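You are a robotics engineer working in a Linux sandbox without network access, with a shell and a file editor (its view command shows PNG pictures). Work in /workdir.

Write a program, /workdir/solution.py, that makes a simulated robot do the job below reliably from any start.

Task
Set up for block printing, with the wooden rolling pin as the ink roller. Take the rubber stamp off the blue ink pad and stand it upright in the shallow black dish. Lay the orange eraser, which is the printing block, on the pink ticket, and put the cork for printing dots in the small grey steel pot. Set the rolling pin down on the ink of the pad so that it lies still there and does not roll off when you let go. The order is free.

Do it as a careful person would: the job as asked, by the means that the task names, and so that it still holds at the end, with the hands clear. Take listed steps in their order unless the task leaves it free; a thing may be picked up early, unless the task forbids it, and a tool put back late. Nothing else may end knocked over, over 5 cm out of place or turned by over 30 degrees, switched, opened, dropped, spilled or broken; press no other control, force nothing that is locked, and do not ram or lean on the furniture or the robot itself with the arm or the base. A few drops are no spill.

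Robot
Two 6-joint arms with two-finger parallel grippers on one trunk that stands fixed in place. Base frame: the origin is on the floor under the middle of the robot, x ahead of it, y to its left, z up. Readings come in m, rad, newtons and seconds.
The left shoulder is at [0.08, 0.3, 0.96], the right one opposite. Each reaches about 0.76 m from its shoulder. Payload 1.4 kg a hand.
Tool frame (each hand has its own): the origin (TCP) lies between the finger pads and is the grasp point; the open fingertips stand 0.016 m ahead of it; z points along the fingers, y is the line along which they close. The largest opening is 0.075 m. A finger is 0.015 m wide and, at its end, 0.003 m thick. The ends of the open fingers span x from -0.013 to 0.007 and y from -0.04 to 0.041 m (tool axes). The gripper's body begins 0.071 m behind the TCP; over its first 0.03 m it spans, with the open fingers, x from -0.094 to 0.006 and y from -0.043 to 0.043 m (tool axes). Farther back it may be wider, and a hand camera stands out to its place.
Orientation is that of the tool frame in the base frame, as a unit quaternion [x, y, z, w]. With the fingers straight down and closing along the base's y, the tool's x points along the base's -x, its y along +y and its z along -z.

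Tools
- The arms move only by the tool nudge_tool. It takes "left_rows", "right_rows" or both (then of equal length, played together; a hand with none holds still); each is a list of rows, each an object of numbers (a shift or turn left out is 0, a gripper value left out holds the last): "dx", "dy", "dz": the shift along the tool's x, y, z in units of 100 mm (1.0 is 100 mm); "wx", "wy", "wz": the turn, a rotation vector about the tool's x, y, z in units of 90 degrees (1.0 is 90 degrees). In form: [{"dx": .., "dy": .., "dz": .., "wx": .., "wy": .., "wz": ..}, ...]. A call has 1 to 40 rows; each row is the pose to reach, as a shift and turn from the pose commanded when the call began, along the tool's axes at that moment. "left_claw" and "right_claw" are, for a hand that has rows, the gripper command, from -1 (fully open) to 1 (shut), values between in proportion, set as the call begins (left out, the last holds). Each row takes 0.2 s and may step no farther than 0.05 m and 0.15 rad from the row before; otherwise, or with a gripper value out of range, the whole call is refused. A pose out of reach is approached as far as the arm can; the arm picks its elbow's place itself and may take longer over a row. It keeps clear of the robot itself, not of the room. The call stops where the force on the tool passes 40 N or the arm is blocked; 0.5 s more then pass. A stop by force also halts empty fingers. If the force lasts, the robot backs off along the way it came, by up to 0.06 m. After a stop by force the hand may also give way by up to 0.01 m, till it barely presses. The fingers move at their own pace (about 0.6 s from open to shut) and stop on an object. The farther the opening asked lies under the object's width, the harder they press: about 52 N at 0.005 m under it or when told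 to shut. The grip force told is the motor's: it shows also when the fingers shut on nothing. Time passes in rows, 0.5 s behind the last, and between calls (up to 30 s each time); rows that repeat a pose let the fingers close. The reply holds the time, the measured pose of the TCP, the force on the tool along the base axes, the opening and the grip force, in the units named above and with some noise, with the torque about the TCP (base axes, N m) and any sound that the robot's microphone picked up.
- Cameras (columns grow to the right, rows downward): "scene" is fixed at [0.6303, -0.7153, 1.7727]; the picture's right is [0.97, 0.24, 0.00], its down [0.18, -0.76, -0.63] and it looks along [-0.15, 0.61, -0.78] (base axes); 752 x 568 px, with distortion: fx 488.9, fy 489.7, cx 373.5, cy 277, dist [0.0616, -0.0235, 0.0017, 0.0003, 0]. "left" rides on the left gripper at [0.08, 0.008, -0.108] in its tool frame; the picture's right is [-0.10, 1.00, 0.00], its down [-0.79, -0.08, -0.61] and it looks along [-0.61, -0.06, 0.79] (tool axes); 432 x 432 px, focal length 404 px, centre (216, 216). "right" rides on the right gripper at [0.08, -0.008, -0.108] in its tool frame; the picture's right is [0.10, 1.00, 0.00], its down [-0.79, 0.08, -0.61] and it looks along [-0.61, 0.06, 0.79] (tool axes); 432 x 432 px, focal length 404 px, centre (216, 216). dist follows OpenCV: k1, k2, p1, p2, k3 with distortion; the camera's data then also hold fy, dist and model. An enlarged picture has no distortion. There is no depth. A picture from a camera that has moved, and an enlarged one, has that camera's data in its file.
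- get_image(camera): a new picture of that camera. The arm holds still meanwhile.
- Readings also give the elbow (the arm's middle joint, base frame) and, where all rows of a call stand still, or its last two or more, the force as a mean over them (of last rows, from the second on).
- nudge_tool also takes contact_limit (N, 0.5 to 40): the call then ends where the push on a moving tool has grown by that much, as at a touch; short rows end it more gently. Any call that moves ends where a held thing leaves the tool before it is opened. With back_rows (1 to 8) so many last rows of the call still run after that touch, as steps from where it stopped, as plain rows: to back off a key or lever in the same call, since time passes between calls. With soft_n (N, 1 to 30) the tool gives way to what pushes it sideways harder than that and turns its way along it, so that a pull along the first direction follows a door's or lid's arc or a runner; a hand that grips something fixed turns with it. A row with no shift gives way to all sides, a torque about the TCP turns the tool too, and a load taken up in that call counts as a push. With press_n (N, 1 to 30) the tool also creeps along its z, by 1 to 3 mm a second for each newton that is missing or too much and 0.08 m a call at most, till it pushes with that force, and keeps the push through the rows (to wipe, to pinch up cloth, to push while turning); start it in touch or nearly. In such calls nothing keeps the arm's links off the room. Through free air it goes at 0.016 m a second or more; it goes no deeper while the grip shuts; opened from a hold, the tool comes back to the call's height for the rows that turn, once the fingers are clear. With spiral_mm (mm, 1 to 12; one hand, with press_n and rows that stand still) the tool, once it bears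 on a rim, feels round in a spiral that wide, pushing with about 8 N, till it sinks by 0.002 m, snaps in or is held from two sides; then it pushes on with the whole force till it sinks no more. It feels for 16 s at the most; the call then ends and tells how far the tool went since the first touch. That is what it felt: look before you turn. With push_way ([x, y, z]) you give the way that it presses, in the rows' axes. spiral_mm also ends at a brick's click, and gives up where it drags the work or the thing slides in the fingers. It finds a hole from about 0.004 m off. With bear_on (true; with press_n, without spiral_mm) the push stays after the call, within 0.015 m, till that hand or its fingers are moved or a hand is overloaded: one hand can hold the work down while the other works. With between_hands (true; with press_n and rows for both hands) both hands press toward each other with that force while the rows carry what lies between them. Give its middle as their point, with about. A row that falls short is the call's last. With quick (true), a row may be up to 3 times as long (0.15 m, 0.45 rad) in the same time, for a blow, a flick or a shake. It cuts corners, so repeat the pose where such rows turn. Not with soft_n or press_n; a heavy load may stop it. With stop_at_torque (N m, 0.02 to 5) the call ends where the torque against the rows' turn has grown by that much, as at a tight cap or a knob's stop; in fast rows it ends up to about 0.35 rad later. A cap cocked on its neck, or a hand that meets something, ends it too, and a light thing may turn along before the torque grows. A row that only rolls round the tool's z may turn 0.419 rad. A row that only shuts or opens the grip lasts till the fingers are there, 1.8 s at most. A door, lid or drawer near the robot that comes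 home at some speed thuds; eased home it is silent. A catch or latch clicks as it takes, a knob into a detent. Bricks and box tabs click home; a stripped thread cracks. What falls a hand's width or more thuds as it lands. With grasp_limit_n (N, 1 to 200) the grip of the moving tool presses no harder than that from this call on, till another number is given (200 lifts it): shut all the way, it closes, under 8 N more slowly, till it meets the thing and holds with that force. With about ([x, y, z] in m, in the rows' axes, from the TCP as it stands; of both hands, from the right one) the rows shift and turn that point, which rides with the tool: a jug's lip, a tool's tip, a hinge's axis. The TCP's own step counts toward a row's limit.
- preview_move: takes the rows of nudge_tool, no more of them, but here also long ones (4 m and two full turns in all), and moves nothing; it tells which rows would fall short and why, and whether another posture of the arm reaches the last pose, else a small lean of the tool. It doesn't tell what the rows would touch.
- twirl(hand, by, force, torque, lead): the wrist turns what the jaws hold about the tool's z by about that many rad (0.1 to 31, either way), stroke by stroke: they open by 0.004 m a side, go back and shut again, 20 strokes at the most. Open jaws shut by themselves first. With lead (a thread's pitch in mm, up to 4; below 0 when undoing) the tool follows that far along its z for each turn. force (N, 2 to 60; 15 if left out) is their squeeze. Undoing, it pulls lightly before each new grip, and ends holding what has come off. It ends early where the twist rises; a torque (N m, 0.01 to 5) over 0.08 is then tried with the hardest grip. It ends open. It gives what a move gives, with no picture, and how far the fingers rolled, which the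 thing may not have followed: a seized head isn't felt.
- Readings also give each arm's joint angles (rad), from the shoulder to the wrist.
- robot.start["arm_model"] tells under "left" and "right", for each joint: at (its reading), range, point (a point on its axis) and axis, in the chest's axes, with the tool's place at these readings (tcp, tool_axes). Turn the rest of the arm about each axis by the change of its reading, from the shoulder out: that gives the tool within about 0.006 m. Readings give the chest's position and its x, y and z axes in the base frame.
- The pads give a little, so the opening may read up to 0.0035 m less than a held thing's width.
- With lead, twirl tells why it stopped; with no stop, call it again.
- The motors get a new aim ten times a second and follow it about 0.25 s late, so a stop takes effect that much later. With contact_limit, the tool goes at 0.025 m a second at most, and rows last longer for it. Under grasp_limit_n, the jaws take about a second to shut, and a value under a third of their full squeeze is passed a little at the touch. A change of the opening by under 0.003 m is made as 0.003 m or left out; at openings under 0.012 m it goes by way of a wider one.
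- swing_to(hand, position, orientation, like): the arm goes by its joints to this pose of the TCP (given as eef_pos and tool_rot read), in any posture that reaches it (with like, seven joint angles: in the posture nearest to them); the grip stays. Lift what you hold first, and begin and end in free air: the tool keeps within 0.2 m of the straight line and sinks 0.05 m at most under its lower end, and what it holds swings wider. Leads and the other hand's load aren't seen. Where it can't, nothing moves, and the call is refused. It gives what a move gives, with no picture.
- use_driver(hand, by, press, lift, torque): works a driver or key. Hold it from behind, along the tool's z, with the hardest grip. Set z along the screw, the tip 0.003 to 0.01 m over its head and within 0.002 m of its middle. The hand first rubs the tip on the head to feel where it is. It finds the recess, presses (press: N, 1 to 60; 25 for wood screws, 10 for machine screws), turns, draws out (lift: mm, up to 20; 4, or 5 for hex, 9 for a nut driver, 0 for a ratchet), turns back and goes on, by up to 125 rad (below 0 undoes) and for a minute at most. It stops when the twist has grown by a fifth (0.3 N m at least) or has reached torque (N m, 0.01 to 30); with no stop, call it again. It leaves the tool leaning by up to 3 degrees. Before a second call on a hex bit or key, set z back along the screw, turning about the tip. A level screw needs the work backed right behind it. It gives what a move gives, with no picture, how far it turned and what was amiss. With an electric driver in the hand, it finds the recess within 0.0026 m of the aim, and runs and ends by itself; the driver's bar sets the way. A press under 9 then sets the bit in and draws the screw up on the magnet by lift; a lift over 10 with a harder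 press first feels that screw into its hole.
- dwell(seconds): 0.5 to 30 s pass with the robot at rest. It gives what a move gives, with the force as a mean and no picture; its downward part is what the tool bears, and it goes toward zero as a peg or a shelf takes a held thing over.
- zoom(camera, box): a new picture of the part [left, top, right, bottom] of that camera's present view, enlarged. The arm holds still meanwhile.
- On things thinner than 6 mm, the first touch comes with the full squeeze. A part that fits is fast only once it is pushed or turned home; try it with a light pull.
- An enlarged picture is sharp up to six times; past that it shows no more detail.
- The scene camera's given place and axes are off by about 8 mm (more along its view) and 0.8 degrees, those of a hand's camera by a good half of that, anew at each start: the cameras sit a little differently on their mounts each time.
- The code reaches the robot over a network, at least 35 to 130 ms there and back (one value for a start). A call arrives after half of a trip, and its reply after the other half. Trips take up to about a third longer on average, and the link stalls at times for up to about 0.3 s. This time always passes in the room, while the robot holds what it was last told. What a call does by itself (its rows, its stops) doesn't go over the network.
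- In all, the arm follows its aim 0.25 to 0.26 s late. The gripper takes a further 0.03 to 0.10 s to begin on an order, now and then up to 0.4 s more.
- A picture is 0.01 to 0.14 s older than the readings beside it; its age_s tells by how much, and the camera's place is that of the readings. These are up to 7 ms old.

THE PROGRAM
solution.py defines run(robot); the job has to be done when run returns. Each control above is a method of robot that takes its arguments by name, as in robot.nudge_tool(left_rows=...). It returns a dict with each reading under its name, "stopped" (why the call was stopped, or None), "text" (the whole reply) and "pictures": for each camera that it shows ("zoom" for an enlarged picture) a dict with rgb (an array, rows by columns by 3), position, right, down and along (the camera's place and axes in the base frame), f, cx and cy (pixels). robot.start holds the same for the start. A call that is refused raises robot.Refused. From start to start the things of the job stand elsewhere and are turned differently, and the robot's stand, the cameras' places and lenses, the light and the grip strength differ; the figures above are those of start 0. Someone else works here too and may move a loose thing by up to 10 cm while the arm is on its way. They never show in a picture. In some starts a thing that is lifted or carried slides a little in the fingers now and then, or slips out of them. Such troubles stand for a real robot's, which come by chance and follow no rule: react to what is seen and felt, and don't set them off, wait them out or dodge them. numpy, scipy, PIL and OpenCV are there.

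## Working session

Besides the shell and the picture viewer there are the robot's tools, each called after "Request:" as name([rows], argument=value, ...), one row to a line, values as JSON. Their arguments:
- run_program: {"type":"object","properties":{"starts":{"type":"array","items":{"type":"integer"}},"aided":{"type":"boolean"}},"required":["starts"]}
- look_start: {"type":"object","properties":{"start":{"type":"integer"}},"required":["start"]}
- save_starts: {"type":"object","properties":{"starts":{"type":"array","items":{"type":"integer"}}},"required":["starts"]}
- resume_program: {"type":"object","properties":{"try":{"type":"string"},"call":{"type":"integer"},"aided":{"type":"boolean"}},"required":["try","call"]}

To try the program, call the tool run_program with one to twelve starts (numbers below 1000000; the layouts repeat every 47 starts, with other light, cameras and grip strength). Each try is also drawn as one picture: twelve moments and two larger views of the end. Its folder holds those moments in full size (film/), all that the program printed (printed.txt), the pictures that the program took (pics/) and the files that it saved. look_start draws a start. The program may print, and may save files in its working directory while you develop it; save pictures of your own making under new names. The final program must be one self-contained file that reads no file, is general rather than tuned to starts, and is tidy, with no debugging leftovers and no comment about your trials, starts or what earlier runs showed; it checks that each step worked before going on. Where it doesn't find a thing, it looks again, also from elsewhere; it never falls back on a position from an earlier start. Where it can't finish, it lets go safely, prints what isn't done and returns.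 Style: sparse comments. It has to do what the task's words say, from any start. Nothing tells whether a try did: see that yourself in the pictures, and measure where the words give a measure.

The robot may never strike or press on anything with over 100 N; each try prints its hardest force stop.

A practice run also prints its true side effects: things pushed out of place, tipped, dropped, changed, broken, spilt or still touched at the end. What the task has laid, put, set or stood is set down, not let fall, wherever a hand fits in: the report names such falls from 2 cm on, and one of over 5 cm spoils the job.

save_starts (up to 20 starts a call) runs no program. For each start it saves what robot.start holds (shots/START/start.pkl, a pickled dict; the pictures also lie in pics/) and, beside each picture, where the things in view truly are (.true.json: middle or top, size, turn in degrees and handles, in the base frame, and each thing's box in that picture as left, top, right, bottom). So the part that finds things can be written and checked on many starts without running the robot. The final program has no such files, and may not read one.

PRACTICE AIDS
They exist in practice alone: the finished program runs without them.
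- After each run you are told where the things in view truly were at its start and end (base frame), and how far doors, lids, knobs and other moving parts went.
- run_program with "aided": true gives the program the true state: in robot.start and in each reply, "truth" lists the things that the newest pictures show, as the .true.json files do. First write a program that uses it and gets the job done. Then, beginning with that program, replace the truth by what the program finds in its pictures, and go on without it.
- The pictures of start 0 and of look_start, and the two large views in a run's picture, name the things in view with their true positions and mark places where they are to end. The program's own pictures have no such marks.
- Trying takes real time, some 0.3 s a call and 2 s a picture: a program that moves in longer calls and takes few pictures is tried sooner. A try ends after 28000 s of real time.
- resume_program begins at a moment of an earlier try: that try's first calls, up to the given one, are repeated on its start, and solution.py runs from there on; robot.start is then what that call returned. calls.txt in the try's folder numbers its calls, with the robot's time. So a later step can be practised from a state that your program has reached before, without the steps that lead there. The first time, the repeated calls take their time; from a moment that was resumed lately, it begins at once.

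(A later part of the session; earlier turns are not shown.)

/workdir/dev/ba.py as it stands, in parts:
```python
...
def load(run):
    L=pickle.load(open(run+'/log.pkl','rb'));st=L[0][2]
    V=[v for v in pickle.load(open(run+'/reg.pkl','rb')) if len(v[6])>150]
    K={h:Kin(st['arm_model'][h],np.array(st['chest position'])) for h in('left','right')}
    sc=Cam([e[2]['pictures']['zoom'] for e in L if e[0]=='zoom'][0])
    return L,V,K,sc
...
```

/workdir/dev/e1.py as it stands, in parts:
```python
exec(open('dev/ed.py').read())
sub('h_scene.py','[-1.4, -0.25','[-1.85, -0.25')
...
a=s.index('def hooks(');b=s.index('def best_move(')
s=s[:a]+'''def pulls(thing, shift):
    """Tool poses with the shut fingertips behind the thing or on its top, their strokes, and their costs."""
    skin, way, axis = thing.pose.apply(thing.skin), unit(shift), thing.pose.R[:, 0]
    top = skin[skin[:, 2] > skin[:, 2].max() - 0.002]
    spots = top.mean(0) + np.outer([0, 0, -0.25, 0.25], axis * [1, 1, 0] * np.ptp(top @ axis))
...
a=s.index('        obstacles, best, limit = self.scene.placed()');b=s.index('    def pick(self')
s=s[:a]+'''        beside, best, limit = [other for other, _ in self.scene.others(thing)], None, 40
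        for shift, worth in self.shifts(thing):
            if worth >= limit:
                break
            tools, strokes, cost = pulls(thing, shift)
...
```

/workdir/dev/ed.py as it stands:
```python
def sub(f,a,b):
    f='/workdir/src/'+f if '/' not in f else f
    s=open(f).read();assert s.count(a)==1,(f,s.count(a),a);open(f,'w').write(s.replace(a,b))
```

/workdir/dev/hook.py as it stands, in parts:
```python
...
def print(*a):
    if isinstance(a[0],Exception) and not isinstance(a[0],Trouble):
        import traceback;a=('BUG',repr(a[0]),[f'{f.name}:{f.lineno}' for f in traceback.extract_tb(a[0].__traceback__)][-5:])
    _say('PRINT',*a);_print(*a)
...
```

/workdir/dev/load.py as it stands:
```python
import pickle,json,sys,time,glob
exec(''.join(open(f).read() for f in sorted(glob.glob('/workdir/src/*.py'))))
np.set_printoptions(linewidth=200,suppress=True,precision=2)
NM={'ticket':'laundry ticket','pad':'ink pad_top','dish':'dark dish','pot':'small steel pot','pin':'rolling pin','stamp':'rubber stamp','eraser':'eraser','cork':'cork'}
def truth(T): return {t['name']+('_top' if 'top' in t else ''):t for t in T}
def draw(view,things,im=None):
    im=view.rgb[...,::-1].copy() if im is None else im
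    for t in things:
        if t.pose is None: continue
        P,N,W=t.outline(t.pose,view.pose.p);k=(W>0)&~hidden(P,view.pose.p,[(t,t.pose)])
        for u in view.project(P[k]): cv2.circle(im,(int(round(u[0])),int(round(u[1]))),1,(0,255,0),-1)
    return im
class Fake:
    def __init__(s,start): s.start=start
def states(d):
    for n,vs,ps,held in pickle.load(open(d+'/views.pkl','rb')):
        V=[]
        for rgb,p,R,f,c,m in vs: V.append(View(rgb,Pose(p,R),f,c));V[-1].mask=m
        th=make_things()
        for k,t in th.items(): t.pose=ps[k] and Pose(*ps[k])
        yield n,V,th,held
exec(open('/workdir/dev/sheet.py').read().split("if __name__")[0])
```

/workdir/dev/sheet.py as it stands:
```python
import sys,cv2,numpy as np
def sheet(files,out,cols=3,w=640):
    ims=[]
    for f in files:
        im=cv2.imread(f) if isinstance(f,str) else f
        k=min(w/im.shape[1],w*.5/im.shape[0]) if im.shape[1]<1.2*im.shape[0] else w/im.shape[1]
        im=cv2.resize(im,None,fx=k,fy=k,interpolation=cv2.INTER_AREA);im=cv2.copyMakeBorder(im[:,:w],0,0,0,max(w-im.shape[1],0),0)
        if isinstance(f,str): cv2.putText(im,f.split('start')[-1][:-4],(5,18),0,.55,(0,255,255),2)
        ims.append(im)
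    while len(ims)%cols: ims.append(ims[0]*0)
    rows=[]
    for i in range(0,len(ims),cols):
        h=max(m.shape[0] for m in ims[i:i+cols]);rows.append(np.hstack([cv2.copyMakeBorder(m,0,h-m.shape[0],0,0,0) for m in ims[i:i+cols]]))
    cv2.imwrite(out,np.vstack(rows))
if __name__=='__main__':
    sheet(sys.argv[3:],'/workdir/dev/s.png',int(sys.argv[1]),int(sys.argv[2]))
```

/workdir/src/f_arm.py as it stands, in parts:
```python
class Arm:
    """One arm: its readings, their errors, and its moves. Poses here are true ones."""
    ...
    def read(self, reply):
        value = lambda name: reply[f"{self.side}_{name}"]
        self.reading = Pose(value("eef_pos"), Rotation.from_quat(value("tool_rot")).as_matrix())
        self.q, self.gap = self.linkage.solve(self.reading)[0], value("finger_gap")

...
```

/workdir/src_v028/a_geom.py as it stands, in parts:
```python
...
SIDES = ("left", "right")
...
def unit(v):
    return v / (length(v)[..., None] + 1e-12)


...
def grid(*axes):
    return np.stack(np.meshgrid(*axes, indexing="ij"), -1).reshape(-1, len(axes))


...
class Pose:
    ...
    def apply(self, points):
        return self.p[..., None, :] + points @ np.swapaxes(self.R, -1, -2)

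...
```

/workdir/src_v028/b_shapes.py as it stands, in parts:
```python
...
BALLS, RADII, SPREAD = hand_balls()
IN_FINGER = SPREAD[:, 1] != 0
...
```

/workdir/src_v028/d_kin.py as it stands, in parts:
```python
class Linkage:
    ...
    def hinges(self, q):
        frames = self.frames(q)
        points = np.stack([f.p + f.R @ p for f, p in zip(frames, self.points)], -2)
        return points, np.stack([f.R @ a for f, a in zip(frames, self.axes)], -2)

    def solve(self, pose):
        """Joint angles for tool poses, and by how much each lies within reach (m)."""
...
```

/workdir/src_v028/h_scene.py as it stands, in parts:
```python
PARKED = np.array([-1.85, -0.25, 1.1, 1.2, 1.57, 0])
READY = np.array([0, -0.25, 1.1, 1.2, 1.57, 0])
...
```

```bash
cd /workdir; sed -n '1,/^def edge_profiles/p' src/c_vision.py; sed -n '/^def paint_of/,$p' src/c_vision.py
```

```text
Sighting = namedtuple("Sighting", "score seen pose")
UNSEEN = Sighting(0.0, 0.0, None)


def blur(image, sigma):
    return cv2.GaussianBlur(image, (0, 0), sigma)


def ramp(value, start, end):
    return np.clip((value - start) / (end - start), 0, 1)


def sample(image, uv, how=cv2.INTER_LINEAR):
    flat = uv.reshape(-1, 2).astype(np.float32)
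    padded = np.resize(flat, (len(flat) // 1024 + 1, 1024, 2))
    values = cv2.remap(image, padded, None, how).reshape(-1, *image.shape[2:])
    return values[:len(flat)].reshape(uv.shape[:-1] + image.shape[2:])


def contrast(change):
    return np.sqrt(change ** 2 @ np.float32([1, 2.5, 2.5]))


class View:
    """A picture with its camera's pose, and a mask of the pixels that show the room."""

    def __init__(self, rgb, pose, focal, centre):
        self.rgb, self.pose, self.focal, self.centre = rgb, pose, focal, np.array(centre)
        self.mask = np.pad(np.ones(np.subtract(rgb.shape[:2], 6), np.uint8), 3)
        r, g, b = np.moveaxis(np.log(blur(rgb.astype(np.float32), 0.6) + 6), -1, 0)
        self.tones = np.dstack([(r + g + b) / 3, r - g, g - b])
        self.maps = {}

    @classmethod
    def of(cls, picture):
        axes = np.array([picture[key] for key in ("right", "down", "along")]).T
        pose = Pose(picture["position"], Rotation.from_matrix(axes).as_matrix())
        return cls(picture["rgb"], pose, picture["f"], (picture["cx"] - 0.5, picture["cy"] - 0.5))

    def project(self, points, pose=None):
        d = (pose or self.pose).local(points)
        return np.clip(self.centre + self.focal * d[..., :2] / np.maximum(d[..., 2:], 1e-3), -2e4, 2e4)

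    def rays(self, uv):
        return np.concatenate([(uv - self.centre) / self.focal, np.ones_like(uv[..., :1])], -1)

    def shows(self, uv):
        return sample(self.mask, uv, cv2.INTER_NEAREST) > 0

    def hide(self, points, margin, mask=None):
        """Masks what lies within a margin (m) of the points' hull."""
        points = points[self.pose.local(points)[:, 2] > 0.02]
        if len(points):
            mask = self.mask if mask is None else mask
            hull = cv2.convexHull(self.project(points).astype(np.int32))
            cv2.fillConvexPoly(mask, hull, 0)
            cv2.polylines(mask, [hull], True, 0, int(2 * margin * self.focal / length(points - self.pose.p).mean()) + 1)

    def coarseness(self):
        """The length of each pixel on the counter."""
        rays = self.rays(np.dstack(np.indices(self.mask.shape)[::-1]))
        dip = np.maximum(-unit(rays) @ self.pose.R[2], 1e-3)
        return (self.pose.p[2] - COUNTER) / self.focal / dip ** 2

    def grain_at(self, point):
        """The length of the pixel that shows this point of the counter."""
        return length(self.pose.p - point) ** 2 / self.focal / max(self.pose.p[2] - point[2], 1e-3)

    def across(self, normals):
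        return unit((normals @ self.pose.R)[..., :2])

    def wood_tone(self):
        a, b = self.tones[::4, ::4, 1], self.tones[::4, ::4, 2]
        wood = (self.mask[::4, ::4] > 0) & (a > 0.05) & (a < 0.5) & (b > 0.15) & (b < 0.7)
        return np.median(self.tones[::4, ::4][wood], 0) if wood.any() else np.float32([4.7, 0.2, 0.32])

    def colour(self, name):
        """How well each pixel has the colour, judged against the counter's wood."""
        if name not in self.maps:
            light, a, b = np.moveaxis(blur(self.tones, 1.5) - self.wood_tone(), -1, 0)
            grey = ramp(a + b, -0.2, -0.33) * ramp(a + b, -1.0, -0.8) * ramp(a, 0.02, -0.05)
            wood = ramp(abs(a), 0.25, 0.15) * ramp(b, -0.2, -0.12) * ramp(b, 0.6, 0.45)
            self.maps.update(
                grey=grey, wood=wood, shade=ramp(light, -0.2, -0.6), dark=grey * ramp(light, 0, -0.35),
                tan=wood * ramp(b - np.maximum(1.2 * a, -0.03), 0, 0.16) * ramp(light, -1.2, -0.8),
                brown=ramp(a, 0.01, 0.07) * ramp(a, 0.32, 0.22) * ramp(b, 0.05, 0.13),
                pink=ramp(a, 0.02, 0.1) * ramp(b, -0.2, -0.35) * ramp(a, 0.7, 0.55),
                blue=ramp(a + b, -0.85, -1.1), orange=ramp(a, 0.18, 0.3) * ramp(b - 0.4 * a, -0.2, -0.1))
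        return self.maps[name]

    def compare(self, earlier):
        """Adds the colour "new": what has changed since an earlier picture from the same place."""
        change = blur(self.tones - earlier.tones, 1.5)
        change = ramp(contrast(change - np.median(change[self.mask > 0], 0)), 0.06, 0.14)
        self.maps["new"] = cv2.dilate(np.maximum(change, 1 - earlier.mask), np.ones((3, 3)))

    def ridges(self):
        """Edge strength in eight directions, spread by a few pixels."""
        if "ridges" not in self.maps:
            dv, du = np.gradient(blur(self.tones, 1.0), axis=(0, 1))
            whole = np.hypot(contrast(du), contrast(dv))
            layers = []
            for angle in np.arange(8, dtype=np.float32) * np.pi / 8:
                part = contrast(du * np.cos(angle) + dv * np.sin(angle))
                strength = part ** 2 / (part ** 2 + 0.03 ** 2) * (part / (whole + 1e-6)) ** 6
                layers.append(cv2.dilate(blur(strength, 1.0), np.ones((5, 5))))
            self.maps["ridges"] = np.dstack(layers)
        return self.maps["ridges"]


def on_counter(pose, rays):
    d = rays @ pose.R.T
    return pose.p + d * (COUNTER - pose.p[2]) / np.minimum(d[..., 2:], -1e-3)


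MAP_CELL, MAP_CORNER, MAP_SIZE = 0.001, np.array([0.26, -0.72, COUNTER]), (1440, 720)


def flatten(view, image):
    """An image of the view laid onto the counter's plane: rows go along x, columns along y."""
    lens = np.c_[view.focal * np.eye(3, 2), np.r_[view.centre, 1]]
    plane = np.c_[EY * MAP_CELL, EX * MAP_CELL, MAP_CORNER - view.pose.p]
    return cv2.warpPerspective(image, lens @ view.pose.R.T @ plane, MAP_SIZE,
                               flags=cv2.INTER_LINEAR | cv2.WARP_INVERSE_MAP)


def mosaic(tiles):
    """Joins scene pictures into the one that their camera would take straight down."""
    total, weights = 0, 1e-6
    for tile in tiles:
        inside = np.minimum(cv2.distanceTransform(tile.mask, cv2.DIST_L2, 3), 40)
        weight = flatten(tile, np.float32(inside * (MAP_CELL / tile.coarseness()) ** 2))
        total, weights = total + flatten(tile, tile.rgb) * weight[..., None], weights + weight
    eye = tiles[0].pose.p
    pose = Pose(eye, np.array([EY, EX, -UP]).T)
    view = View((total / weights[..., None]).astype(np.uint8), pose, (eye[2] - COUNTER) / MAP_CELL,
                (eye - MAP_CORNER)[1::-1] / MAP_CELL)
    view.mask = cv2.erode((weights > 1e-3).astype(np.uint8), np.ones((5, 5)))
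    return view


def counter_spots(view):
    """Places within the outline of the counter's wood in a mosaic."""
    wood = cv2.morphologyEx(np.uint8(view.mask * (view.colour("wood") > 0.8)), cv2.MORPH_OPEN, np.ones((9, 9)))
    outlines = cv2.findContours(wood, cv2.RETR_EXTERNAL, cv2.CHAIN_APPROX_SIMPLE)[0]
    top = cv2.fillConvexPoly(0 * wood, cv2.convexHull(max(outlines, key=cv2.contourArea)), 1)
    spots = grid(np.arange(0.36, 0.86, 0.005), np.arange(-0.64, 0.64, 0.005), [COUNTER])
    return spots[sample(top, view.project(spots)) > 0]


def hidden(points, eye, solids, way=1, margin=-0.0007):
    """Which points lie behind (way -1: before) or in any of the (thing, pose) pairs."""
    sight = eye - points
    steps = way * np.r_[0.002:0.03:0.002, 0.03:0.2:0.005]
    path = points[:, None] + unit(sight)[:, None] * np.minimum(steps, length(sight)[:, None])[..., None]
    behind = np.zeros(len(points), bool)
    for thing, pose in solids:
        if length(path[::4, ::4] - pose.p).min() < thing.radius + 0.04:
            behind |= thing.distance(path, pose).min(1) < margin
    return behind


def covered(thing, points, eye, others):
    """Which of the thing's points are hidden, or could be mistaken for a thing of like colour behind."""
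    alike = [(other, pose) for other, pose in others if other.tan and thing.tan and other.radius > thing.radius]
    return hidden(points, eye, others) | hidden(points, eye, alike, -1, 0.003)


def edge_profiles(view, uv, normal, pixel, reach, spread):
def paint_of(thing, pose, views):
    """The fallen stamp shows other colours than usual, but it shows as new."""
    if thing.name == "stamp" and thing.is_upset(pose) and any("new" in view.maps for view in views):
        return [("new", 0.55, thing.skin[::len(thing.skin) // 24]), ("brown", 0.25, thing.paint[0][2][:9])]
    return thing.paint


def judge(thing, pose, views, freedoms, others):
    """Fits the thing near a pose and scores its edges and colours there."""
    pose, edges, seen = fit(thing, pose, views, freedoms, others)
    paint = 0
    for colour, weight, points in paint_of(thing, pose, views):
        points, values = pose.apply(points), []
        for view in views:
            uv = view.project(points)
            shown = view.shows(uv) & ~covered(thing, points, view.pose.p, others + [(thing, pose)] * (weight < 0))
            values += list(sample(view.colour(colour), uv)[shown])
        paint += weight * np.mean(values or [0.5])
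    return Sighting((paint + 1.5 * edges) / 2.5 - 0.04 * thing.is_upset(pose), seen, pose)


def paint_score(paint, poses, view):
    score = 0
    for colour, weight, points in paint:
        uv = view.project(poses.apply(points))
        shown = view.shows(uv)
        score = score + weight * (sample(view.colour(colour), uv) * shown).sum(-1) / np.maximum(
            shown.sum(-1), 0.5 * len(points))
    return score


def candidates(thing, view, spots, rests, others, count=6):
    """The likeliest poses of the thing at any of the spots, best first."""
    paint = paint_of(thing, rests[0], [view])
    colour, _, points = paint[0]
    middles = spots + UP * rests[0].apply(points)[:, 2].mean()
    uv = view.project(middles)
    size = min(int(length(points).max() * view.focal / np.median(length(spots - view.pose.p))), 200)
    likely = view.shows(uv) & (sample(cv2.blur(view.colour(colour), (size, size)), uv) > 0.1)
    if likely.any() and thing.radius < 0.04:
        likely[likely] = ~covered(thing, middles[likely], view.pose.p, others)
    spots = spots[likely]
    step = min(0.007 / thing.radius, 12 * DEG)
    found, ridges = [], view.ridges()
    for rest in rests:
        for yaw in np.arange(0, thing.period or step, step) if len(spots) else []:
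            turned = Pose(R=about(UP, yaw)) * rest
            poses = Pose(spots + turned.p, np.broadcast_to(turned.R, (len(spots), 3, 3)))
            colours = paint_score(paint, Pose(poses.p, turned.R), view)
            top = np.argsort(-colours)[:150]
            points, normals, weights = thing.outline(poses[top], view.pose.p)
            uv, normal = view.project(points), view.across(normals)
            u, v = np.moveaxis(uv.astype(int), -1, 0)
            layer = np.round(np.arctan2(normal[..., 1], normal[..., 0]) * 8 / np.pi).astype(int) % 8
            edges = ridges[v.clip(0, ridges.shape[0] - 1), u.clip(0, ridges.shape[1] - 1), layer]
            scores = colours[top] + 1.5 * (np.where(view.shows(uv), edges, 0.2) * weights).sum(-1) / weights.sum(-1)
            found += [(scores[i], poses[top[i]]) for i in np.argsort(-scores)[:25]]
    results = []
    for _, pose in sorted(found, key=lambda item: -item[0])[:400]:
        if any(length(pose.p - old.p) < 0.012 and np.trace(pose.R.T @ old.R) > 2.8 for old in results):
            continue
        skin = pose.apply(thing.skin)
        if all(other.distance(skin, at).min() > -0.005 - 0.003 * thing.handled for other, at in others):
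            if covered(thing, skin[::7], view.pose.p, others).mean() < 0.6 or not thing.tan:
                results.append(pose)
        if len(results) == count:
            break
    return results
```

```bash
cd /workdir; python3 - <<'E'
exec(open('dev/load.py').read())
C=[]
for d in sorted(glob.glob('runs/02[3-9]*')+glob.glob('runs/03*')):
    f=sorted(glob.glob(d+'/pics/*scene*.json'))
    if f:
        j=json.load(open(f[0]));C.append((j['position'],d[5:]))
for f in glob.glob('shots/*/pics/000_scene.json'): C.append((json.load(open(f))['position'],f.split('/')[1]))
P=np.array([c[0] for c in C]);print(len(P),P.min(0),P.max(0))
for i in np.argsort(P[:,0])[:14]:print(P[i],C[i][1])
E
ls runs/031_start506/pics | head -8;  ls runs/031_start506/film
```

```text
114 [-0.13 -1.14  1.49] [0.88 1.01 2.11]
[-0.13 -0.73  1.95] 031_start492
[-0.13 -0.73  1.95] 030_start492
[-0.11 -0.49  1.79] 031_start505
[-0.08  0.52  1.62] 031_start506
[-0.05 -0.78  1.96] 58
[-0.01 -0.57  1.69] 48
[ 0.03 -0.44  1.77] 023_start340
[ 0.06 -0.48  1.79] 56
[ 0.06 -0.55  1.68] 030_start493
[ 0.08 -0.41  1.84] 26
[0.08 0.95 1.86] 43
[ 0.09 -0.57  1.72] 22
[0.13 0.67 1.71] 029_start487
[0.13 0.51 1.77] 031_start509
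000_left.json
000_left.png
000_right.json
000_right.png
000_scene.json
000_scene.png
012_zoom.json
012_zoom.png
00_0s.png
01_30s.png
02_67s.png
03_96s.png
04_141s.png
05_184s.png
06_249s.png
07_313s.png
08_393s.png
09_494s.png
10_649s.png
11_778s.png
```

View /workdir/runs/031_start506/film.png

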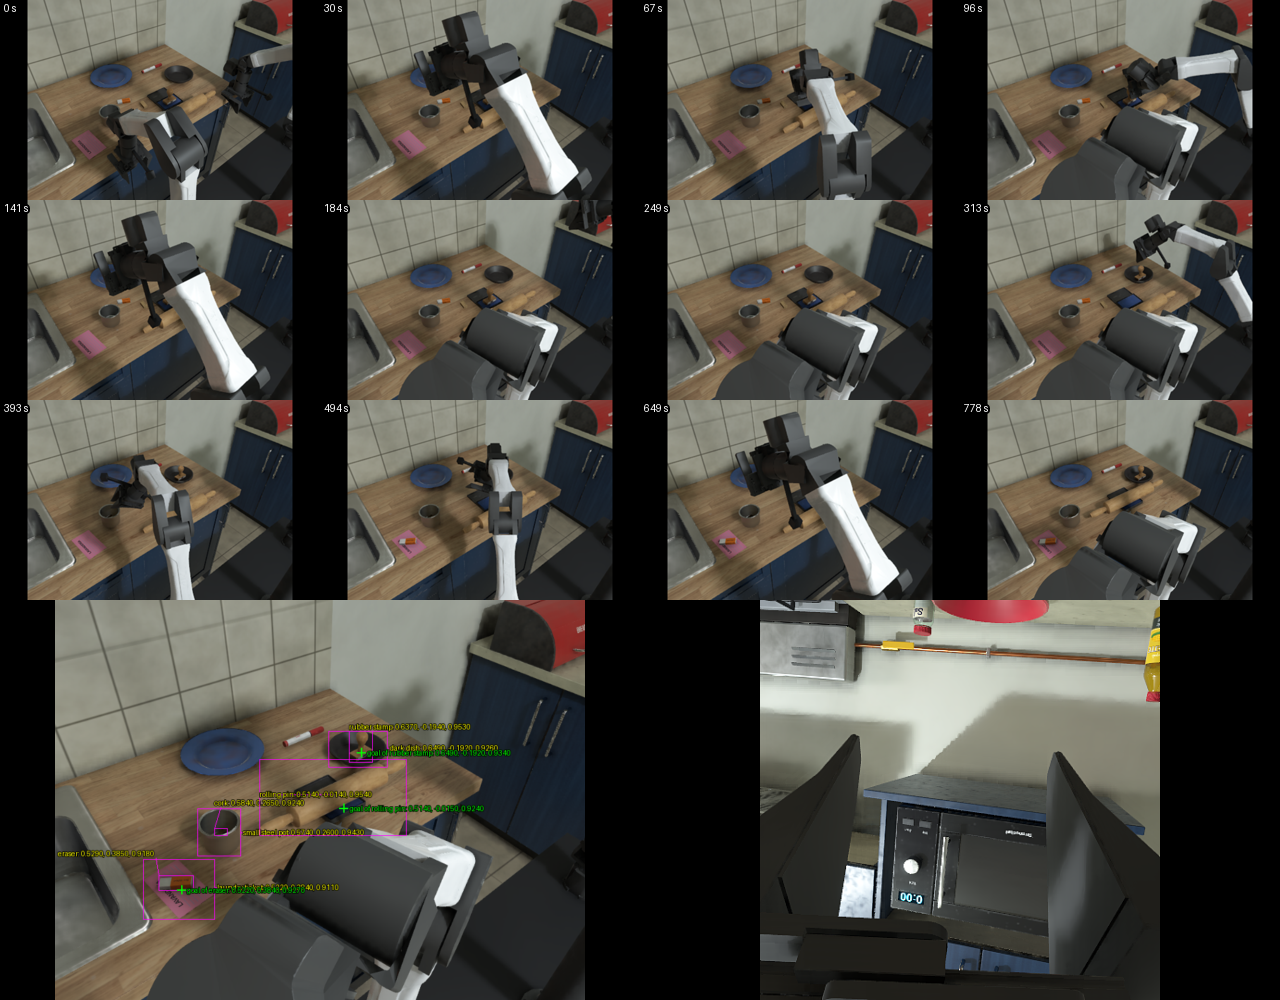

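```bash
cd /workdir; cat > dev/tpark.py <<'E'
exec(open('dev/load.py').read())
C=[]
for f in glob.glob('runs/*/pics/000_scene.json')+glob.glob('shots/*/pics/000_scene.json'): C.append(tuple(json.load(open(f))['position']))
C=np.array(sorted(set(C)));print(len(C));C=np.vstack([C,C*[1,-1,1]])
st=pickle.load(open('shots/0/start.pkl','rb'));A=[Arm(Fake(st),s) for s in SIDES]
G=grid(np.arange(.37,.73,.03),np.arange(-.45,.46,.03),[.92])
def balls(a,q):
    tool,h=a.tool(q),a.linkage.hinges(q)[0];P=[];R=[]
    b=tool.apply(BALLS[~IN_FINGER]);P+=list(b);R+=[.04]*len(b)
    for i,m in enumerate((0.06,0.06,0.08,0.05,0.05)):
        P+=list(np.linspace(h[i],h[i+1],7));R+=[m]*7
    return np.array(P),np.array(R)
def hid(q):
    P,R=map(np.concatenate,zip(*[balls(a,q) for a in A]));out=[]
    for c in C:
        d=unit(G-c);v=P-c;t=d@v.T;out.append(((v**2).sum(1)-t**2<R**2).any(1).mean())
    return np.array(out)
for q in [PARKED[:4]]+[(a,b,c,d) for a in(-1.85,-2.2,-2.5) for b,c,d in((0,1.1,1.2),(.25,.9,1.2),(.25,1.2,.6),(0,1.6,.6),(.4,1.0,.9))]:
    q=np.r_[q,1.57,0];h=hid(q);P,R=balls(A[0],q)
    print(q[:4],'max',round(h.max(),2),'>2%',(h>.02).sum(),'>10%',(h>.1).sum(),'tool',A[0].tool(q).p,'ymax',round(P[:,1].max(),2),'xmin',round(P[:,0].min(),2),'top',round(P[:,2].max(),2))
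print(C[hid(PARKED)>.02])
E
python3 dev/tpark.py
```

```text
156
[-1.85 -0.25  1.1   1.2 ] max 0.72 >2% 6 >10% 2 tool [-0.02  0.58  1.27] ymax 0.55 xmin -0.04 top 1.42
[-1.85  0.    1.1   1.2 ] max 0.06 >2% 2 >10% 0 tool [-0.04  0.65  1.2 ] ymax 0.65 xmin -0.07 top 1.39
[-1.85  0.25  0.9   1.2 ] max 0.0 >2% 0 >10% 0 tool [-0.06  0.71  1.17] ymax 0.71 xmin -0.09 top 1.37
[-1.85  0.25  1.2   0.6 ] max 0.0 >2% 0 >10% 0 tool [-0.08  0.79  1.16] ymax 0.77 xmin -0.1 top 1.31
[-1.85  0.    1.6   0.6 ] max 0.0 >2% 0 >10% 0 tool [-0.06  0.72  1.1 ] ymax 0.71 xmin -0.09 top 1.28
[-1.85  0.4   1.    0.9 ] max 0.0 >2% 0 >10% 0 tool [-0.08  0.78  1.11] ymax 0.78 xmin -0.11 top 1.3
[-2.2  0.   1.1  1.2] max 0.0 >2% 0 >10% 0 tool [-0.15  0.59  1.2 ] ymax 0.6 xmin -0.17 top 1.39
[-2.2   0.25  0.9   1.2 ] max 0.0 >2% 0 >10% 0 tool [-0.19  0.64  1.17] ymax 0.66 xmin -0.21 top 1.37
[-2.2   0.25  1.2   0.6 ] max 0.0 >2% 0 >10% 0 tool [-0.24  0.72  1.16] ymax 0.7 xmin -0.25 top 1.31
[-2.2  0.   1.6  0.6] max 0.0 >2% 0 >10% 0 tool [-0.2   0.65  1.1 ] ymax 0.65 xmin -0.21 top 1.28
[-2.2  0.4  1.   0.9] max 0.0 >2% 0 >10% 0 tool [-0.24  0.71  1.11] ymax 0.72 xmin -0.26 top 1.3
[-2.5  0.   1.1  1.2] max 0.0 >2% 0 >10% 0 tool [-0.23  0.52  1.2 ] ymax 0.54 xmin -0.24 top 1.39
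[-2.5   0.25  0.9   1.2 ] max 0.0 >2% 0 >10% 0 tool [-0.28  0.55  1.17] ymax 0.58 xmin -0.3 top 1.37
[-2.5   0.25  1.2   0.6 ] max 0.0 >2% 0 >10% 0 tool [-0.35  0.61  1.16] ymax 0.61 xmin -0.34 top 1.31
[-2.5  0.   1.6  0.6] max 0.0 >2% 0 >10% 0 tool [-0.29  0.56  1.1 ] ymax 0.57 xmin -0.29 top 1.28
[-2.5  0.4  1.   0.9] max 0.0 >2% 0 >10% 0 tool [-0.34  0.6   1.11] ymax 0.62 xmin -0.35 top 1.3
[[-0.11 -0.49  1.79]
 [-0.08  0.52  1.62]
 [-0.   -0.6   1.64]
 [-0.11  0.49  1.79]
 [-0.08 -0.52  1.62]
 [-0.    0.6   1.64]]
```

```bash
cd /workdir; python3 - <<'E'
exec(open('dev/ed.py').read())
sub('src/h_scene.py','PARKED = np.array([-1.85, -0.25, 1.1, 1.2, 1.57, 0])','PARKED = np.array([-2.2, 0, 1.1, 1.2, 1.57, 0])')
exec(open('dev/load.py').read())
st=pickle.load(open('shots/0/start.pkl','rb'))
for s in SIDES:
    a=Arm(Fake(st),s);print(a.linkage.range[0],a.tool(PARKED).p,a.linkage.solve(a.tool(PARKED))[0],a.tool(np.linspace(READY,PARKED,7)).p.T)
E
dev/mk.sh
```

```text
[-2.58  3.02] [-0.15  0.59  1.2 ] [-2.2   0.    1.1   1.2   1.57 -0.  ] [[ 0.35  0.34  0.3   0.21  0.1  -0.03 -0.15]
 [ 0.3   0.41  0.51  0.59  0.64  0.64  0.59]
 [ 1.27  1.26  1.25  1.24  1.22  1.21  1.2 ]]
[-2.58  3.02] [-0.15 -0.59  1.2 ] [-2.2   0.    1.1   1.2   1.57  0.  ] [[ 0.35  0.34  0.3   0.21  0.1  -0.03 -0.15]
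 [-0.3  -0.41 -0.51 -0.59 -0.64 -0.64 -0.59]
 [ 1.27  1.26  1.25  1.24  1.22  1.21  1.2 ]]
```

Request:
run_program(starts=[506,510])

```text
start 506: the program ran to its end; ended at 443 s after 228 calls; force stops 0; side effects: none; picture: runs/032_start506/film.png
truly, at the start (base frame, m): rubber stamp middle [0.514, -0.015, 0.963], turned -90.0 degrees; dark dish middle [0.649, -0.192, 0.926], turned 58.0 degrees; eraser middle [0.654, 0.149, 0.916], turned 68.0 degrees; laundry ticket middle [0.521, 0.386, 0.911], turned 8.0 degrees; cork middle [0.571, 0.092, 0.921], turned 83.0 degrees; small steel pot middle [0.574, 0.26, 0.943], turned -71.0 degrees; rolling pin middle [0.425, -0.015, 0.938], turned -90.0 degrees; ink pad top [0.514, -0.015, 0.924], turned -90.0 degrees; ink pad middle [0.55, -0.015, 0.918], turned -90.0 degrees
truly, at the end (base frame, m): rubber stamp middle [0.655, -0.191, 0.953], turned -110.0 degrees; dark dish middle [0.652, -0.191, 0.926], turned 58.0 degrees; eraser middle [0.528, 0.389, 0.918], turned 56.0 degrees; laundry ticket middle [0.523, 0.385, 0.911], turned 8.0 degrees; cork middle [0.578, 0.262, 0.924], turned 64.0 degrees; small steel pot middle [0.574, 0.26, 0.943], turned -71.0 degrees; rolling pin middle [0.513, -0.015, 0.954], turned -91.0 degrees
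truly, parts that move: cupboard door turns from 0 (shut) to 94 (open) degrees: 0 at the start, 0 to 0 on the way, 0 at the end
real 444 cpu 61 sim 442.2 calls 228

start 510: the program ran to its end; ended at 459 s after 234 calls; force stops 0; side effects: none; picture: runs/032_start510/film.png
truly, at the start (base frame, m): rubber stamp middle [0.514, -0.086, 0.963], turned -90.0 degrees; dark dish middle [0.597, -0.389, 0.926], turned -135.0 degrees; eraser middle [0.582, 0.069, 0.916], turned -46.0 degrees; laundry ticket middle [0.648, 0.233, 0.911], turned 122.0 degrees; cork middle [0.471, 0.156, 0.921], turned -72.0 degrees; small steel pot middle [0.412, 0.252, 0.943], turned 78.0 degrees; rolling pin middle [0.425, -0.086, 0.938], turned -90.0 degrees; ink pad top [0.514, -0.086, 0.924], turned -90.0 degrees; ink pad middle [0.55, -0.086, 0.918], turned -90.0 degrees; cupboard door middle [0.427, -0.145, 0.51], turned to 0.0 degrees (shut 0.0, open 94.0)
truly, at the end (base frame, m): rubber stamp middle [0.598, -0.392, 0.953], turned -100.0 degrees; dark dish middle [0.598, -0.389, 0.926], turned -135.0 degrees; eraser middle [0.654, 0.23, 0.918], turned -30.0 degrees; laundry ticket middle [0.648, 0.233, 0.911], turned 122.0 degrees; cork middle [0.417, 0.26, 0.924], turned -75.0 degrees; small steel pot middle [0.412, 0.252, 0.943], turned 78.0 degrees; rolling pin middle [0.517, -0.087, 0.954], turned -90.0 degrees
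truly, parts that move: cupboard door turns from 0 (shut) to 94 (open) degrees: 0 at the start, 0 to 0 on the way, 0 at the end
real 464 cpu 57 sim 457.9 calls 234
```

```bash
cd /workdir; ls; ls src dev; cat dev/final.sh dev/mk.sh; wc -l src/*.py
```

```text
__pycache__
dev
pics
runs
shots
solution.py
src
src_v013
src_v017
src_v022
src_v024
src_v028
start0
tab.py
dev:
ba.py
ba2.pkl
ba2.py
base.py
cal
cases.pkl
crop.py
e1.py
ed.py
fall.pkl
final.sh
fing.py
fing2.py
fr.py
hook.py
kin.py
load.py
m1.png
m2.png
m3.png
m4.png
m5.png
mk.sh
mkcal.py
mkcases.py
mkshots.py
mont.py
mos.pkl
mos.py
msum.py
p1.py
p2.py
p3.py
poses.pkl
pots.py
reach.py
rect.py
reg.py
replay.py
s.png
s1.png
s2.png
sees.py
shape.py
sheet.py
shots
st.sh
t1.py
t10.py
t11.py
t2.py
t3.py
t9.py
tadj.py
tcal.py
tcases.py
tchg.py
tcmd.py
tcol.py
tdr.py
tdrag.py
tdrop.py
te.py
telbow.py
teo.py
teo2.py
tfall.py
tfall2.py
tfall3.py
tfall4.py
tfall5.py
tfall6.py
tfind.py
tfine.py
thold.py
thold2.py
tinit.py
tinit2.py
tlag.py
tlink.py
tlost.py
tmodel.py
tmodel2.py
tmove.py
tpark.py
tpath.py
tpin.py
tplan.py
tpot.py
tpot2.py
tq.py
tr.sh
trough.py
true.pkl
ts.py
tsee.py
tsee2.py
tslip.py
tsq.py
ttrue.py
where.py

src:
a_geom.py
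b_shapes.py
c_vision.py
d_kin.py
e_grain.py
f_arm.py
g_plan.py
h_scene.py
i_job.py
#!/bin/bash
cd /workdir; python3 - <<'PY'
import glob,re
s='\n\n\n'.join(open(f).read().strip('\n') for f in sorted(glob.glob('src/*.py')))+'\n'
open('solution.py','w').write(s)
PY
python3 -m py_compile solution.py
#!/bin/bash
# mk.sh [extra files]: development build
cd /workdir; cat src/*.py "$@" dev/hook.py > solution.py; python3 -m py_compile solution.py
  108 src/a_geom.py
  218 src/b_shapes.py
  297 src/c_vision.py
   59 src/d_kin.py
  121 src/e_grain.py
  165 src/f_arm.py
  343 src/g_plan.py
  217 src/h_scene.py
  323 src/i_job.py
 1851 total
```

```bash
cd /workdir; cat src/a_geom.py src/b_shapes.py
```

```text
"""Sets up for block printing: stamp into the dish, cork into the pot, eraser onto the
ticket, rolling pin onto the ink pad.

The scene camera gives a map of the counter. Matching the wood grain in the hand
cameras' pictures to that map calibrates both arms and all cameras. The things are
found by fitting their outlines, and each grip and release is planned for reach and
clearance and checked by sight.
"""
from collections import namedtuple
from contextlib import suppress
from itertools import product
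from operator import attrgetter

import cv2
import numpy as np
from scipy.optimize import least_squares
from scipy.spatial.transform import Rotation

COUNTER = 0.91
SIDES = ("left", "right")
EX, EY, UP = np.eye(3)
DOWN = np.diag([-1.0, 1.0, -1.0])
OPEN = 0.075
DEG = np.pi / 180
SHOULDER = np.eye(6)[1]


class Trouble(Exception):
    """A step did not work out; the things have to be looked at afresh."""


class Blocked(Trouble):
    """The hand or its load has met something."""


class Misjudged(Trouble):
    """Seen from close by, a thing lies a little off the place that was planned for."""


def turn(vector):
    return Rotation.from_rotvec(vector).as_matrix()


def about(axis, angle):
    return turn(np.multiply.outer(np.asarray(angle, float), axis))


def rotvec(matrix):
    return Rotation.from_matrix(matrix).as_rotvec()


def length(v):
    return np.linalg.norm(v, axis=-1)


def unit(v):
    return v / (length(v)[..., None] + 1e-12)


def wrap(angle):
    return (angle + np.pi) % (2 * np.pi) - np.pi


def grid(*axes):
    return np.stack(np.meshgrid(*axes, indexing="ij"), -1).reshape(-1, len(axes))


def span(limit, step):
    n = int(round(limit / step))
    return step * np.arange(-n, n + 1)


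class Pose:
    """A rigid placement, or an array of them."""

    def __init__(self, p=(0, 0, 0), R=np.eye(3)):
        self.p, self.R = np.asarray(p, float), np.asarray(R, float)

    def __mul__(self, other):
        return Pose(self.p + (self.R @ other.p[..., None])[..., 0], self.R @ other.R)

    def __getitem__(self, i):
        return Pose(self.p[i], self.R[i])

    def inverse(self):
        R = np.swapaxes(self.R, -1, -2)
        return Pose(-(R @ self.p[..., None])[..., 0], R)

    def apply(self, points):
        return self.p[..., None, :] + points @ np.swapaxes(self.R, -1, -2)

    def local(self, points):
        return (points - self.p) @ self.R

    def moved(self, twist):
        return Pose(self.p + twist[:3], turn(twist[3:]) @ self.R)

    def twist_to(self, other):
        return np.concatenate([other.p - self.p, rotvec(other.R @ np.swapaxes(self.R, -1, -2))], -1)

    def shifted(self, by):
        return Pose(self.p + by, self.R)

    @property
    def yaw(self):
        return np.arctan2(self.R[..., 1, 0], self.R[..., 0, 0])


class Prism:
    """A convex (y, z) polygon drawn out along x."""

    def __init__(self, polygon, half, step):
        a = np.array(polygon, float)
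        d = np.roll(a, -1, 0) - a
        sides = np.c_[np.zeros(len(a)), unit(d[:, ::-1] * [1, -1])]
        self.normals = np.vstack([sides, EX, -EX])
        self.levels = np.r_[(sides[:, 1:] * a).sum(1), half, half]
        rows = []
        for i, corner in enumerate(a):
            edges = [(np.r_[-half, corner], 2 * half * EX, sides[i - 1])]
            edges += [(np.r_[s * half, corner], np.r_[0, d[i]], s * EX) for s in (-1, 1)]
            for start, run, face in edges:
                n = max(1, int(length(run) / step))
                rows += [(start + run * (k + 0.5) / n, unit(run), sides[i], face) for k in range(n)]
        self.points, self.tangents, self.first, self.second = map(np.array, zip(*rows))
        self.skin = np.vstack([self.points] + [np.c_[np.full(len(a), x), a] for x in (-half, half)])

    def distance(self, points):
        return (points @ self.normals.T - self.levels).max(-1)

    def outline(self, eye):
        ray = unit(eye[..., None, :] - self.points)
        a, b = (ray * self.first).sum(-1), (ray * self.second).sum(-1)
        weight = (np.maximum(a, b) > 0.03) * np.where(np.minimum(a, b) < 0.1, 1.0, 0.4)
        return np.broadcast_to(self.points, ray.shape), np.cross(ray, self.tangents), weight


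def box(half_x, y0, y1, z0, z1, step):
    return Prism([(y0, z0), (y1, z0), (y1, z1), (y0, z1)], half_x, step)


class Lathe:
    """A (radius, height) profile in mm, turned about an axis."""

    CELL, MARGIN = 0.0005, 0.06

    def __init__(self, profile, axis, step, flanks, rings):
        profile = np.array(profile) / 1000
        self.axis, self.u, self.v = axis, EY, np.cross(axis, EY)
        self.low = profile[:, 1].min() - self.MARGIN
        cells = (profile - [0, self.low]) / self.CELL
        size = (cells.max(0) + self.MARGIN / self.CELL).astype(int)
        solid = cv2.fillPoly(np.zeros(size[::-1], np.uint8), [np.round(cells).astype(np.int32)], 1)
        depth = lambda m: cv2.distanceTransform(m, cv2.DIST_L2, cv2.DIST_MASK_PRECISE)
        self.table = (depth(1 - solid) - np.maximum(depth(solid) - 1, 0)) * self.CELL
        rows = []
        for i in flanks:
            run = profile[i + 1] - profile[i]
            n = max(1, int(length(run) / step))
            rows += [np.r_[profile[i] + run * (k + 0.5) / n, unit(run[::-1] * [1, -1])] for k in range(n)]
        self.flank = np.array(rows).T
        rows = []
        for i in rings:
            n = max(8, int(2 * np.pi * profile[i, 0] / min(step, 0.007)))
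            rows += [(*profile[i], 2 * np.pi * k / n) for k in range(n)]
        r, h, angle = np.array(rows).reshape(-1, 3).T
        self.ring, self.tangents = self.place(r, h, angle), self.place(1.0, 0.0, angle + np.pi / 2)
        r, h = np.vstack([profile, self.flank[:2].T]).T
        self.skin = self.place(r, h, np.arange(12)[:, None] * 30 * DEG).reshape(-1, 3)

    def place(self, r, h, angle):
        parts = r * np.cos(angle), r * np.sin(angle), h + 0 * angle
        return np.stack(parts, -1) @ np.array([self.u, self.v, self.axis])

    def distance(self, points):
        r, h = np.hypot(points @ self.u, points @ self.v), points @ self.axis - self.low
        rows, columns = self.table.shape
        return self.table[np.clip(h / self.CELL + 0.5, 0, rows - 1).astype(int),
                          np.minimum(r / self.CELL + 0.5, columns - 1).astype(int)]

    def outline(self, eye):
        r, h, nr, nh = self.flank
        a, b, c = ((eye @ e)[..., None] for e in (self.u, self.v, self.axis))
        cosine = (nr * r + nh * (h - c)) / (nr * np.hypot(a, b) + 1e-9)
        angles = [np.arctan2(b, a) + s * np.arccos(np.clip(cosine, -1, 1)) for s in (-1, 1)]
        ray = unit(eye[..., None, :] - self.ring)
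        points = [self.place(r, h, t) for t in angles] + [np.broadcast_to(self.ring, ray.shape)]
        normals = [self.place(nr, nh, t) for t in angles] + [np.cross(ray, self.tangents)]
        weights = [1.0 * (abs(cosine) < 1)] * 2 + [np.ones(ray.shape[:-1])]
        return np.concatenate(points, -2), np.concatenate(normals, -2), np.concatenate(weights, -1)


class Wire:
    """A line of edges, through corners in mm, with no body."""

    def __init__(self, corners, step):
        corners = np.array(corners) / 1000
        rows = []
        for start, run in zip(corners, np.diff(corners, axis=0)):
            n = max(1, int(length(run) / step))
            rows += [(start + run * (k + 0.5) / n, unit(run)) for k in range(n)]
        self.skin, self.tangents = map(np.array, zip(*rows))

    def distance(self, points):
        return np.ones(points.shape[:-1])

    def outline(self, eye):
        return self.skin, np.cross(unit(eye - self.skin), self.tangents), np.ones(len(self.skin))


class Thing:
    """A known shape with its colours, its ways of resting or lying upset and, once found, its pose."""

    def __init__(self, name, parts, paint, period, rests=(np.eye(3),), upsets=()):
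        self.name, self.parts, self.period = name, parts, period
        self.paint = [(colour, weight, np.array(points) / 1000) for colour, weight, points in paint]
        self.skin = np.vstack([part.skin for part in parts])
        self.radius = length(self.skin).max()
        self.rests, self.upsets = ([Pose(-UP * (self.skin @ R[2]).min(), R) for R in Rs] for Rs in (rests, upsets))
        self.tan = any(colour in ("tan", "brown") for colour, _, _ in paint)
        self.pose, self.score, self.last_seen = None, 0.0, np.array([0.7, 0, COUNTER])
        self.handled = self.tumbled = False

    def is_upset(self, pose=None):
        return any(abs((pose or self.pose).R[2] @ upset.R[2]) > 0.8 for upset in self.upsets)

    def distance(self, points, pose=None):
        local = (pose or self.pose).local(points)
        return np.minimum.reduce([part.distance(local) for part in self.parts])

    def apart(self, pose):
        """How far the thing's surface lies from where it would be in another pose."""
        return max(self.distance(pose.apply(self.skin)).max(), length(pose.p - self.pose.p))

    def shift_from(self, pose):
        """The smallest slide on the counter that takes the thing from a pose to where it lies."""
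        angle = wrap(2 * (self.pose.yaw - pose.yaw)) / 2 if self.period and abs(pose.R[2, 0]) < 0.99 else 0
        return Pose(self.pose.p, about(UP, angle)) * Pose(-pose.p)

    def outline(self, pose, eye):
        """Points on the edges seen from the eye, the edges' normals, and weights."""
        local = (pose.inverse() * Pose(eye)).p
        points, normals, weights = zip(*(part.outline(local) for part in self.parts))
        normals = np.concatenate(normals, -2) @ np.swapaxes(pose.R, -1, -2)
        return pose.apply(np.concatenate(points, -2)), normals, np.concatenate(weights, -1)


def circle(radius, z, count=8):
    angle = 2 * np.pi * np.arange(count) / count
    return np.c_[radius * np.cos(angle), radius * np.sin(angle), np.full(count, z)]


def make_things():
    knob = [(0, 16), (8.8, 16), (7.5, 28), (8.5, 39), (11.5, 47), (14.3, 55), (15.5, 62), (14.6, 67.6),
            (11.8, 72.3), (7, 75.9), (0, 77)]
    half_pin = [(0, 210), (8, 210), (12.8, 194), (12.8, 158), (9.5, 134), (9.5, 130), (24.5, 130), (27.5, 127)]
    pin = [(r, -h) for r, h in half_pin] + half_pin[::-1]
    dish = [(0, 0), (54, 0), (72, 27), (75, 28), (75, 31.5), (71, 32), (52, 7), (0, 7)]
    pot = [(0, 0), (35, 0), (39.5, 4), (40, 60), (42.8, 63), (40, 66), (37.5, 64.5), (36, 60), (36, 3), (0, 3)]
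    hexagon = circle(0.011, 0, 6)[:, :2]
    things = [
        Thing("ticket", [box(0.0635, -0.038, 0.038, 0, 0.0012, 0.01)],
              [("pink", 1, grid([-57, 0, 57], [-32, 0, 32], [1]))], np.pi),
        Thing("pad", [box(0.055, -0.036, 0.036, 0, 0.0155, 0.01), box(0.055, 0.037, 0.108, 0, 0.006, 0.01)],
              [("blue", 0.6, grid([-42, -20, 20, 42], [-23, 23], [14])),
               ("dark", 0.4, grid([-45, 0, 45], [55, 98], [3]))], 2 * np.pi),
        Thing("dish", [Lathe(dish, UP, 0.012, [1], [4])],
              [("dark", 1, np.vstack([circle(68, 30, 12), circle(35, 25)])),
               ("dark", -0.5, circle(100, 15, 12))], 0),
        Thing("pot", [Lathe(pot, UP, 0.007, [2], [4, 6])],
              [("grey", 0.6, circle(40, 66, 12)), ("shade", 0.5, circle(22, 65)),
               ("grey", -0.4, circle(54, 65)), ("dark", -0.2, circle(40, 66, 12))], 0),
        Thing("pin", [Lathe(pin, EX, 0.012, [1, 2, 3, 7, 11, 12, 13], [1, 7, 8, 14])],
              [("tan", 1.2, np.vstack([grid(span(110, 44), [-15, 15], [0]), grid([-190, -160, 160, 190], [0], [0])])),
               ("wood", 0.45, grid([-190, -110, -55, 0, 55, 110, 190], [0], [0])),
               ("tan", -0.9, np.vstack([grid(span(110, 44), [-50, 50], [0]), grid([-170, 170], [-30, 30], [0])]))],
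              np.pi),
        Thing("stamp", [box(0.03, -0.015, 0.015, 0.003, 0.016, 0.006), box(0.0285, -0.0135, 0.0135, 0, 0.003, 0.012),
                        Lathe(knob, UP, 0.003, range(1, 10), [])],
              [("brown", 1, np.vstack([circle(8, 62, 6), grid([0], [0], [30, 42, 52]), grid([-21, 21], [0], [16])])),
               ("brown", -0.5, np.vstack([circle(28, 62, 6), circle(48, 10, 6)]))], np.pi,
              upsets=[turn(s * DEG * tip) for tip in (90 * EX, 68 * EX, 109 * EY) for s in (-1, 1)]),
        Thing("eraser", [box(0.031, -0.011, 0.011, -0.006, 0.006, 0.004)],
              [("orange", 0.7, grid([-25, -12, 2], [-6, 6], [6])),
               ("grey", 0.3, grid([16, 25], [-6, 6], [6]))], 2 * np.pi, upsets=[about(EX, 90 * DEG)]),
        Thing("cork", [Prism(hexagon, 0.02, 0.004)],
              [("tan", 1, grid([-15, 0, 15], [-5, 5], [0])),
               ("tan", -0.6, np.vstack([grid([-12, 12], [-24, 24], [0]), grid([-33, 33], [0], [0])]))], np.pi,
              rests=[np.eye(3), about(EX, 30 * DEG)], upsets=[about(EY, 90 * DEG)]),
    ]
    return {thing.name: thing for thing in things}


FINGER_EDGE = np.array([(-33, 38.7, -13), (-14, 37.65, 8), (-6, 37.5, 16), (5.7, 37.25, 16), (6.3, 39.9, 15.7),
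                        (10.4, 42.3, -16), (12.2, 46.25, -30)])
FINGER_PLATE = np.array([(6.5, 16, 2.5), (-6, 16, 2.5), (-21, 0, 3.5), (-47, -28, 9), (-100, -57, 18),
                         (17, -60, 18), (12.2, -30, 9), (10.4, -16, 5)]) / 1000  # x, z, thickness


def finger_corners(gap, side):
    x, z, thick = FINGER_PLATE.T
    return np.vstack([np.c_[x, side * (gap / 2 + share * thick), z] for share in (0, 1)])


def hand_balls():
    """Balls that fill the shut hand: centres, radii, and how each moves as the fingers open."""
    finger = [(5.3, 14.8, 1.2), (-5, 14.8, 1.2), (6, 7, 1.6), (-12, 8, 1.6), (7, -1, 1.8), (-19, 0, 1.8),
              (7.5, -9, 2.2), (-26, -7, 2.2), (8, -16, 2.5), (-33, -15, 3), (8, -24, 3.6), (-39, -22, 3.6),
              (8, -32, 4.6), (-45, -30, 4.6), (-12, -14, 2.5), (-18, -30, 4.6), (8, -44, 6.5), (-62, -42, 6.5),
              (-28, -45, 6.5), (8, -58, 9), (-88, -58, 9), (-40, -60, 9)]
    balls = [(x, side * r, z, r, side * 500) for x, z, r in finger for side in (-1, 1)]
    balls += [(x, y, -86, 17, 0) for x in (-79, -44, -9) for y in (-34, 0, 34)]
    balls += [(-44, 0, z, 36, 0) for z in (-120, -155, -190)]
    balls += [(x, 0, -120, r, 0) for x, r in ((10, 10), (35, 10), (60, 10), (89, 21))]
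    balls = np.array(balls) / 1000
    return balls[:, :3], balls[:, 3], balls[:, 4:] * EY


BALLS, RADII, SPREAD = hand_balls()
IN_FINGER = SPREAD[:, 1] != 0


def hand_points(tools, gap):
    return tools.apply(BALLS + SPREAD * np.asarray(gap)[..., None, None])
```

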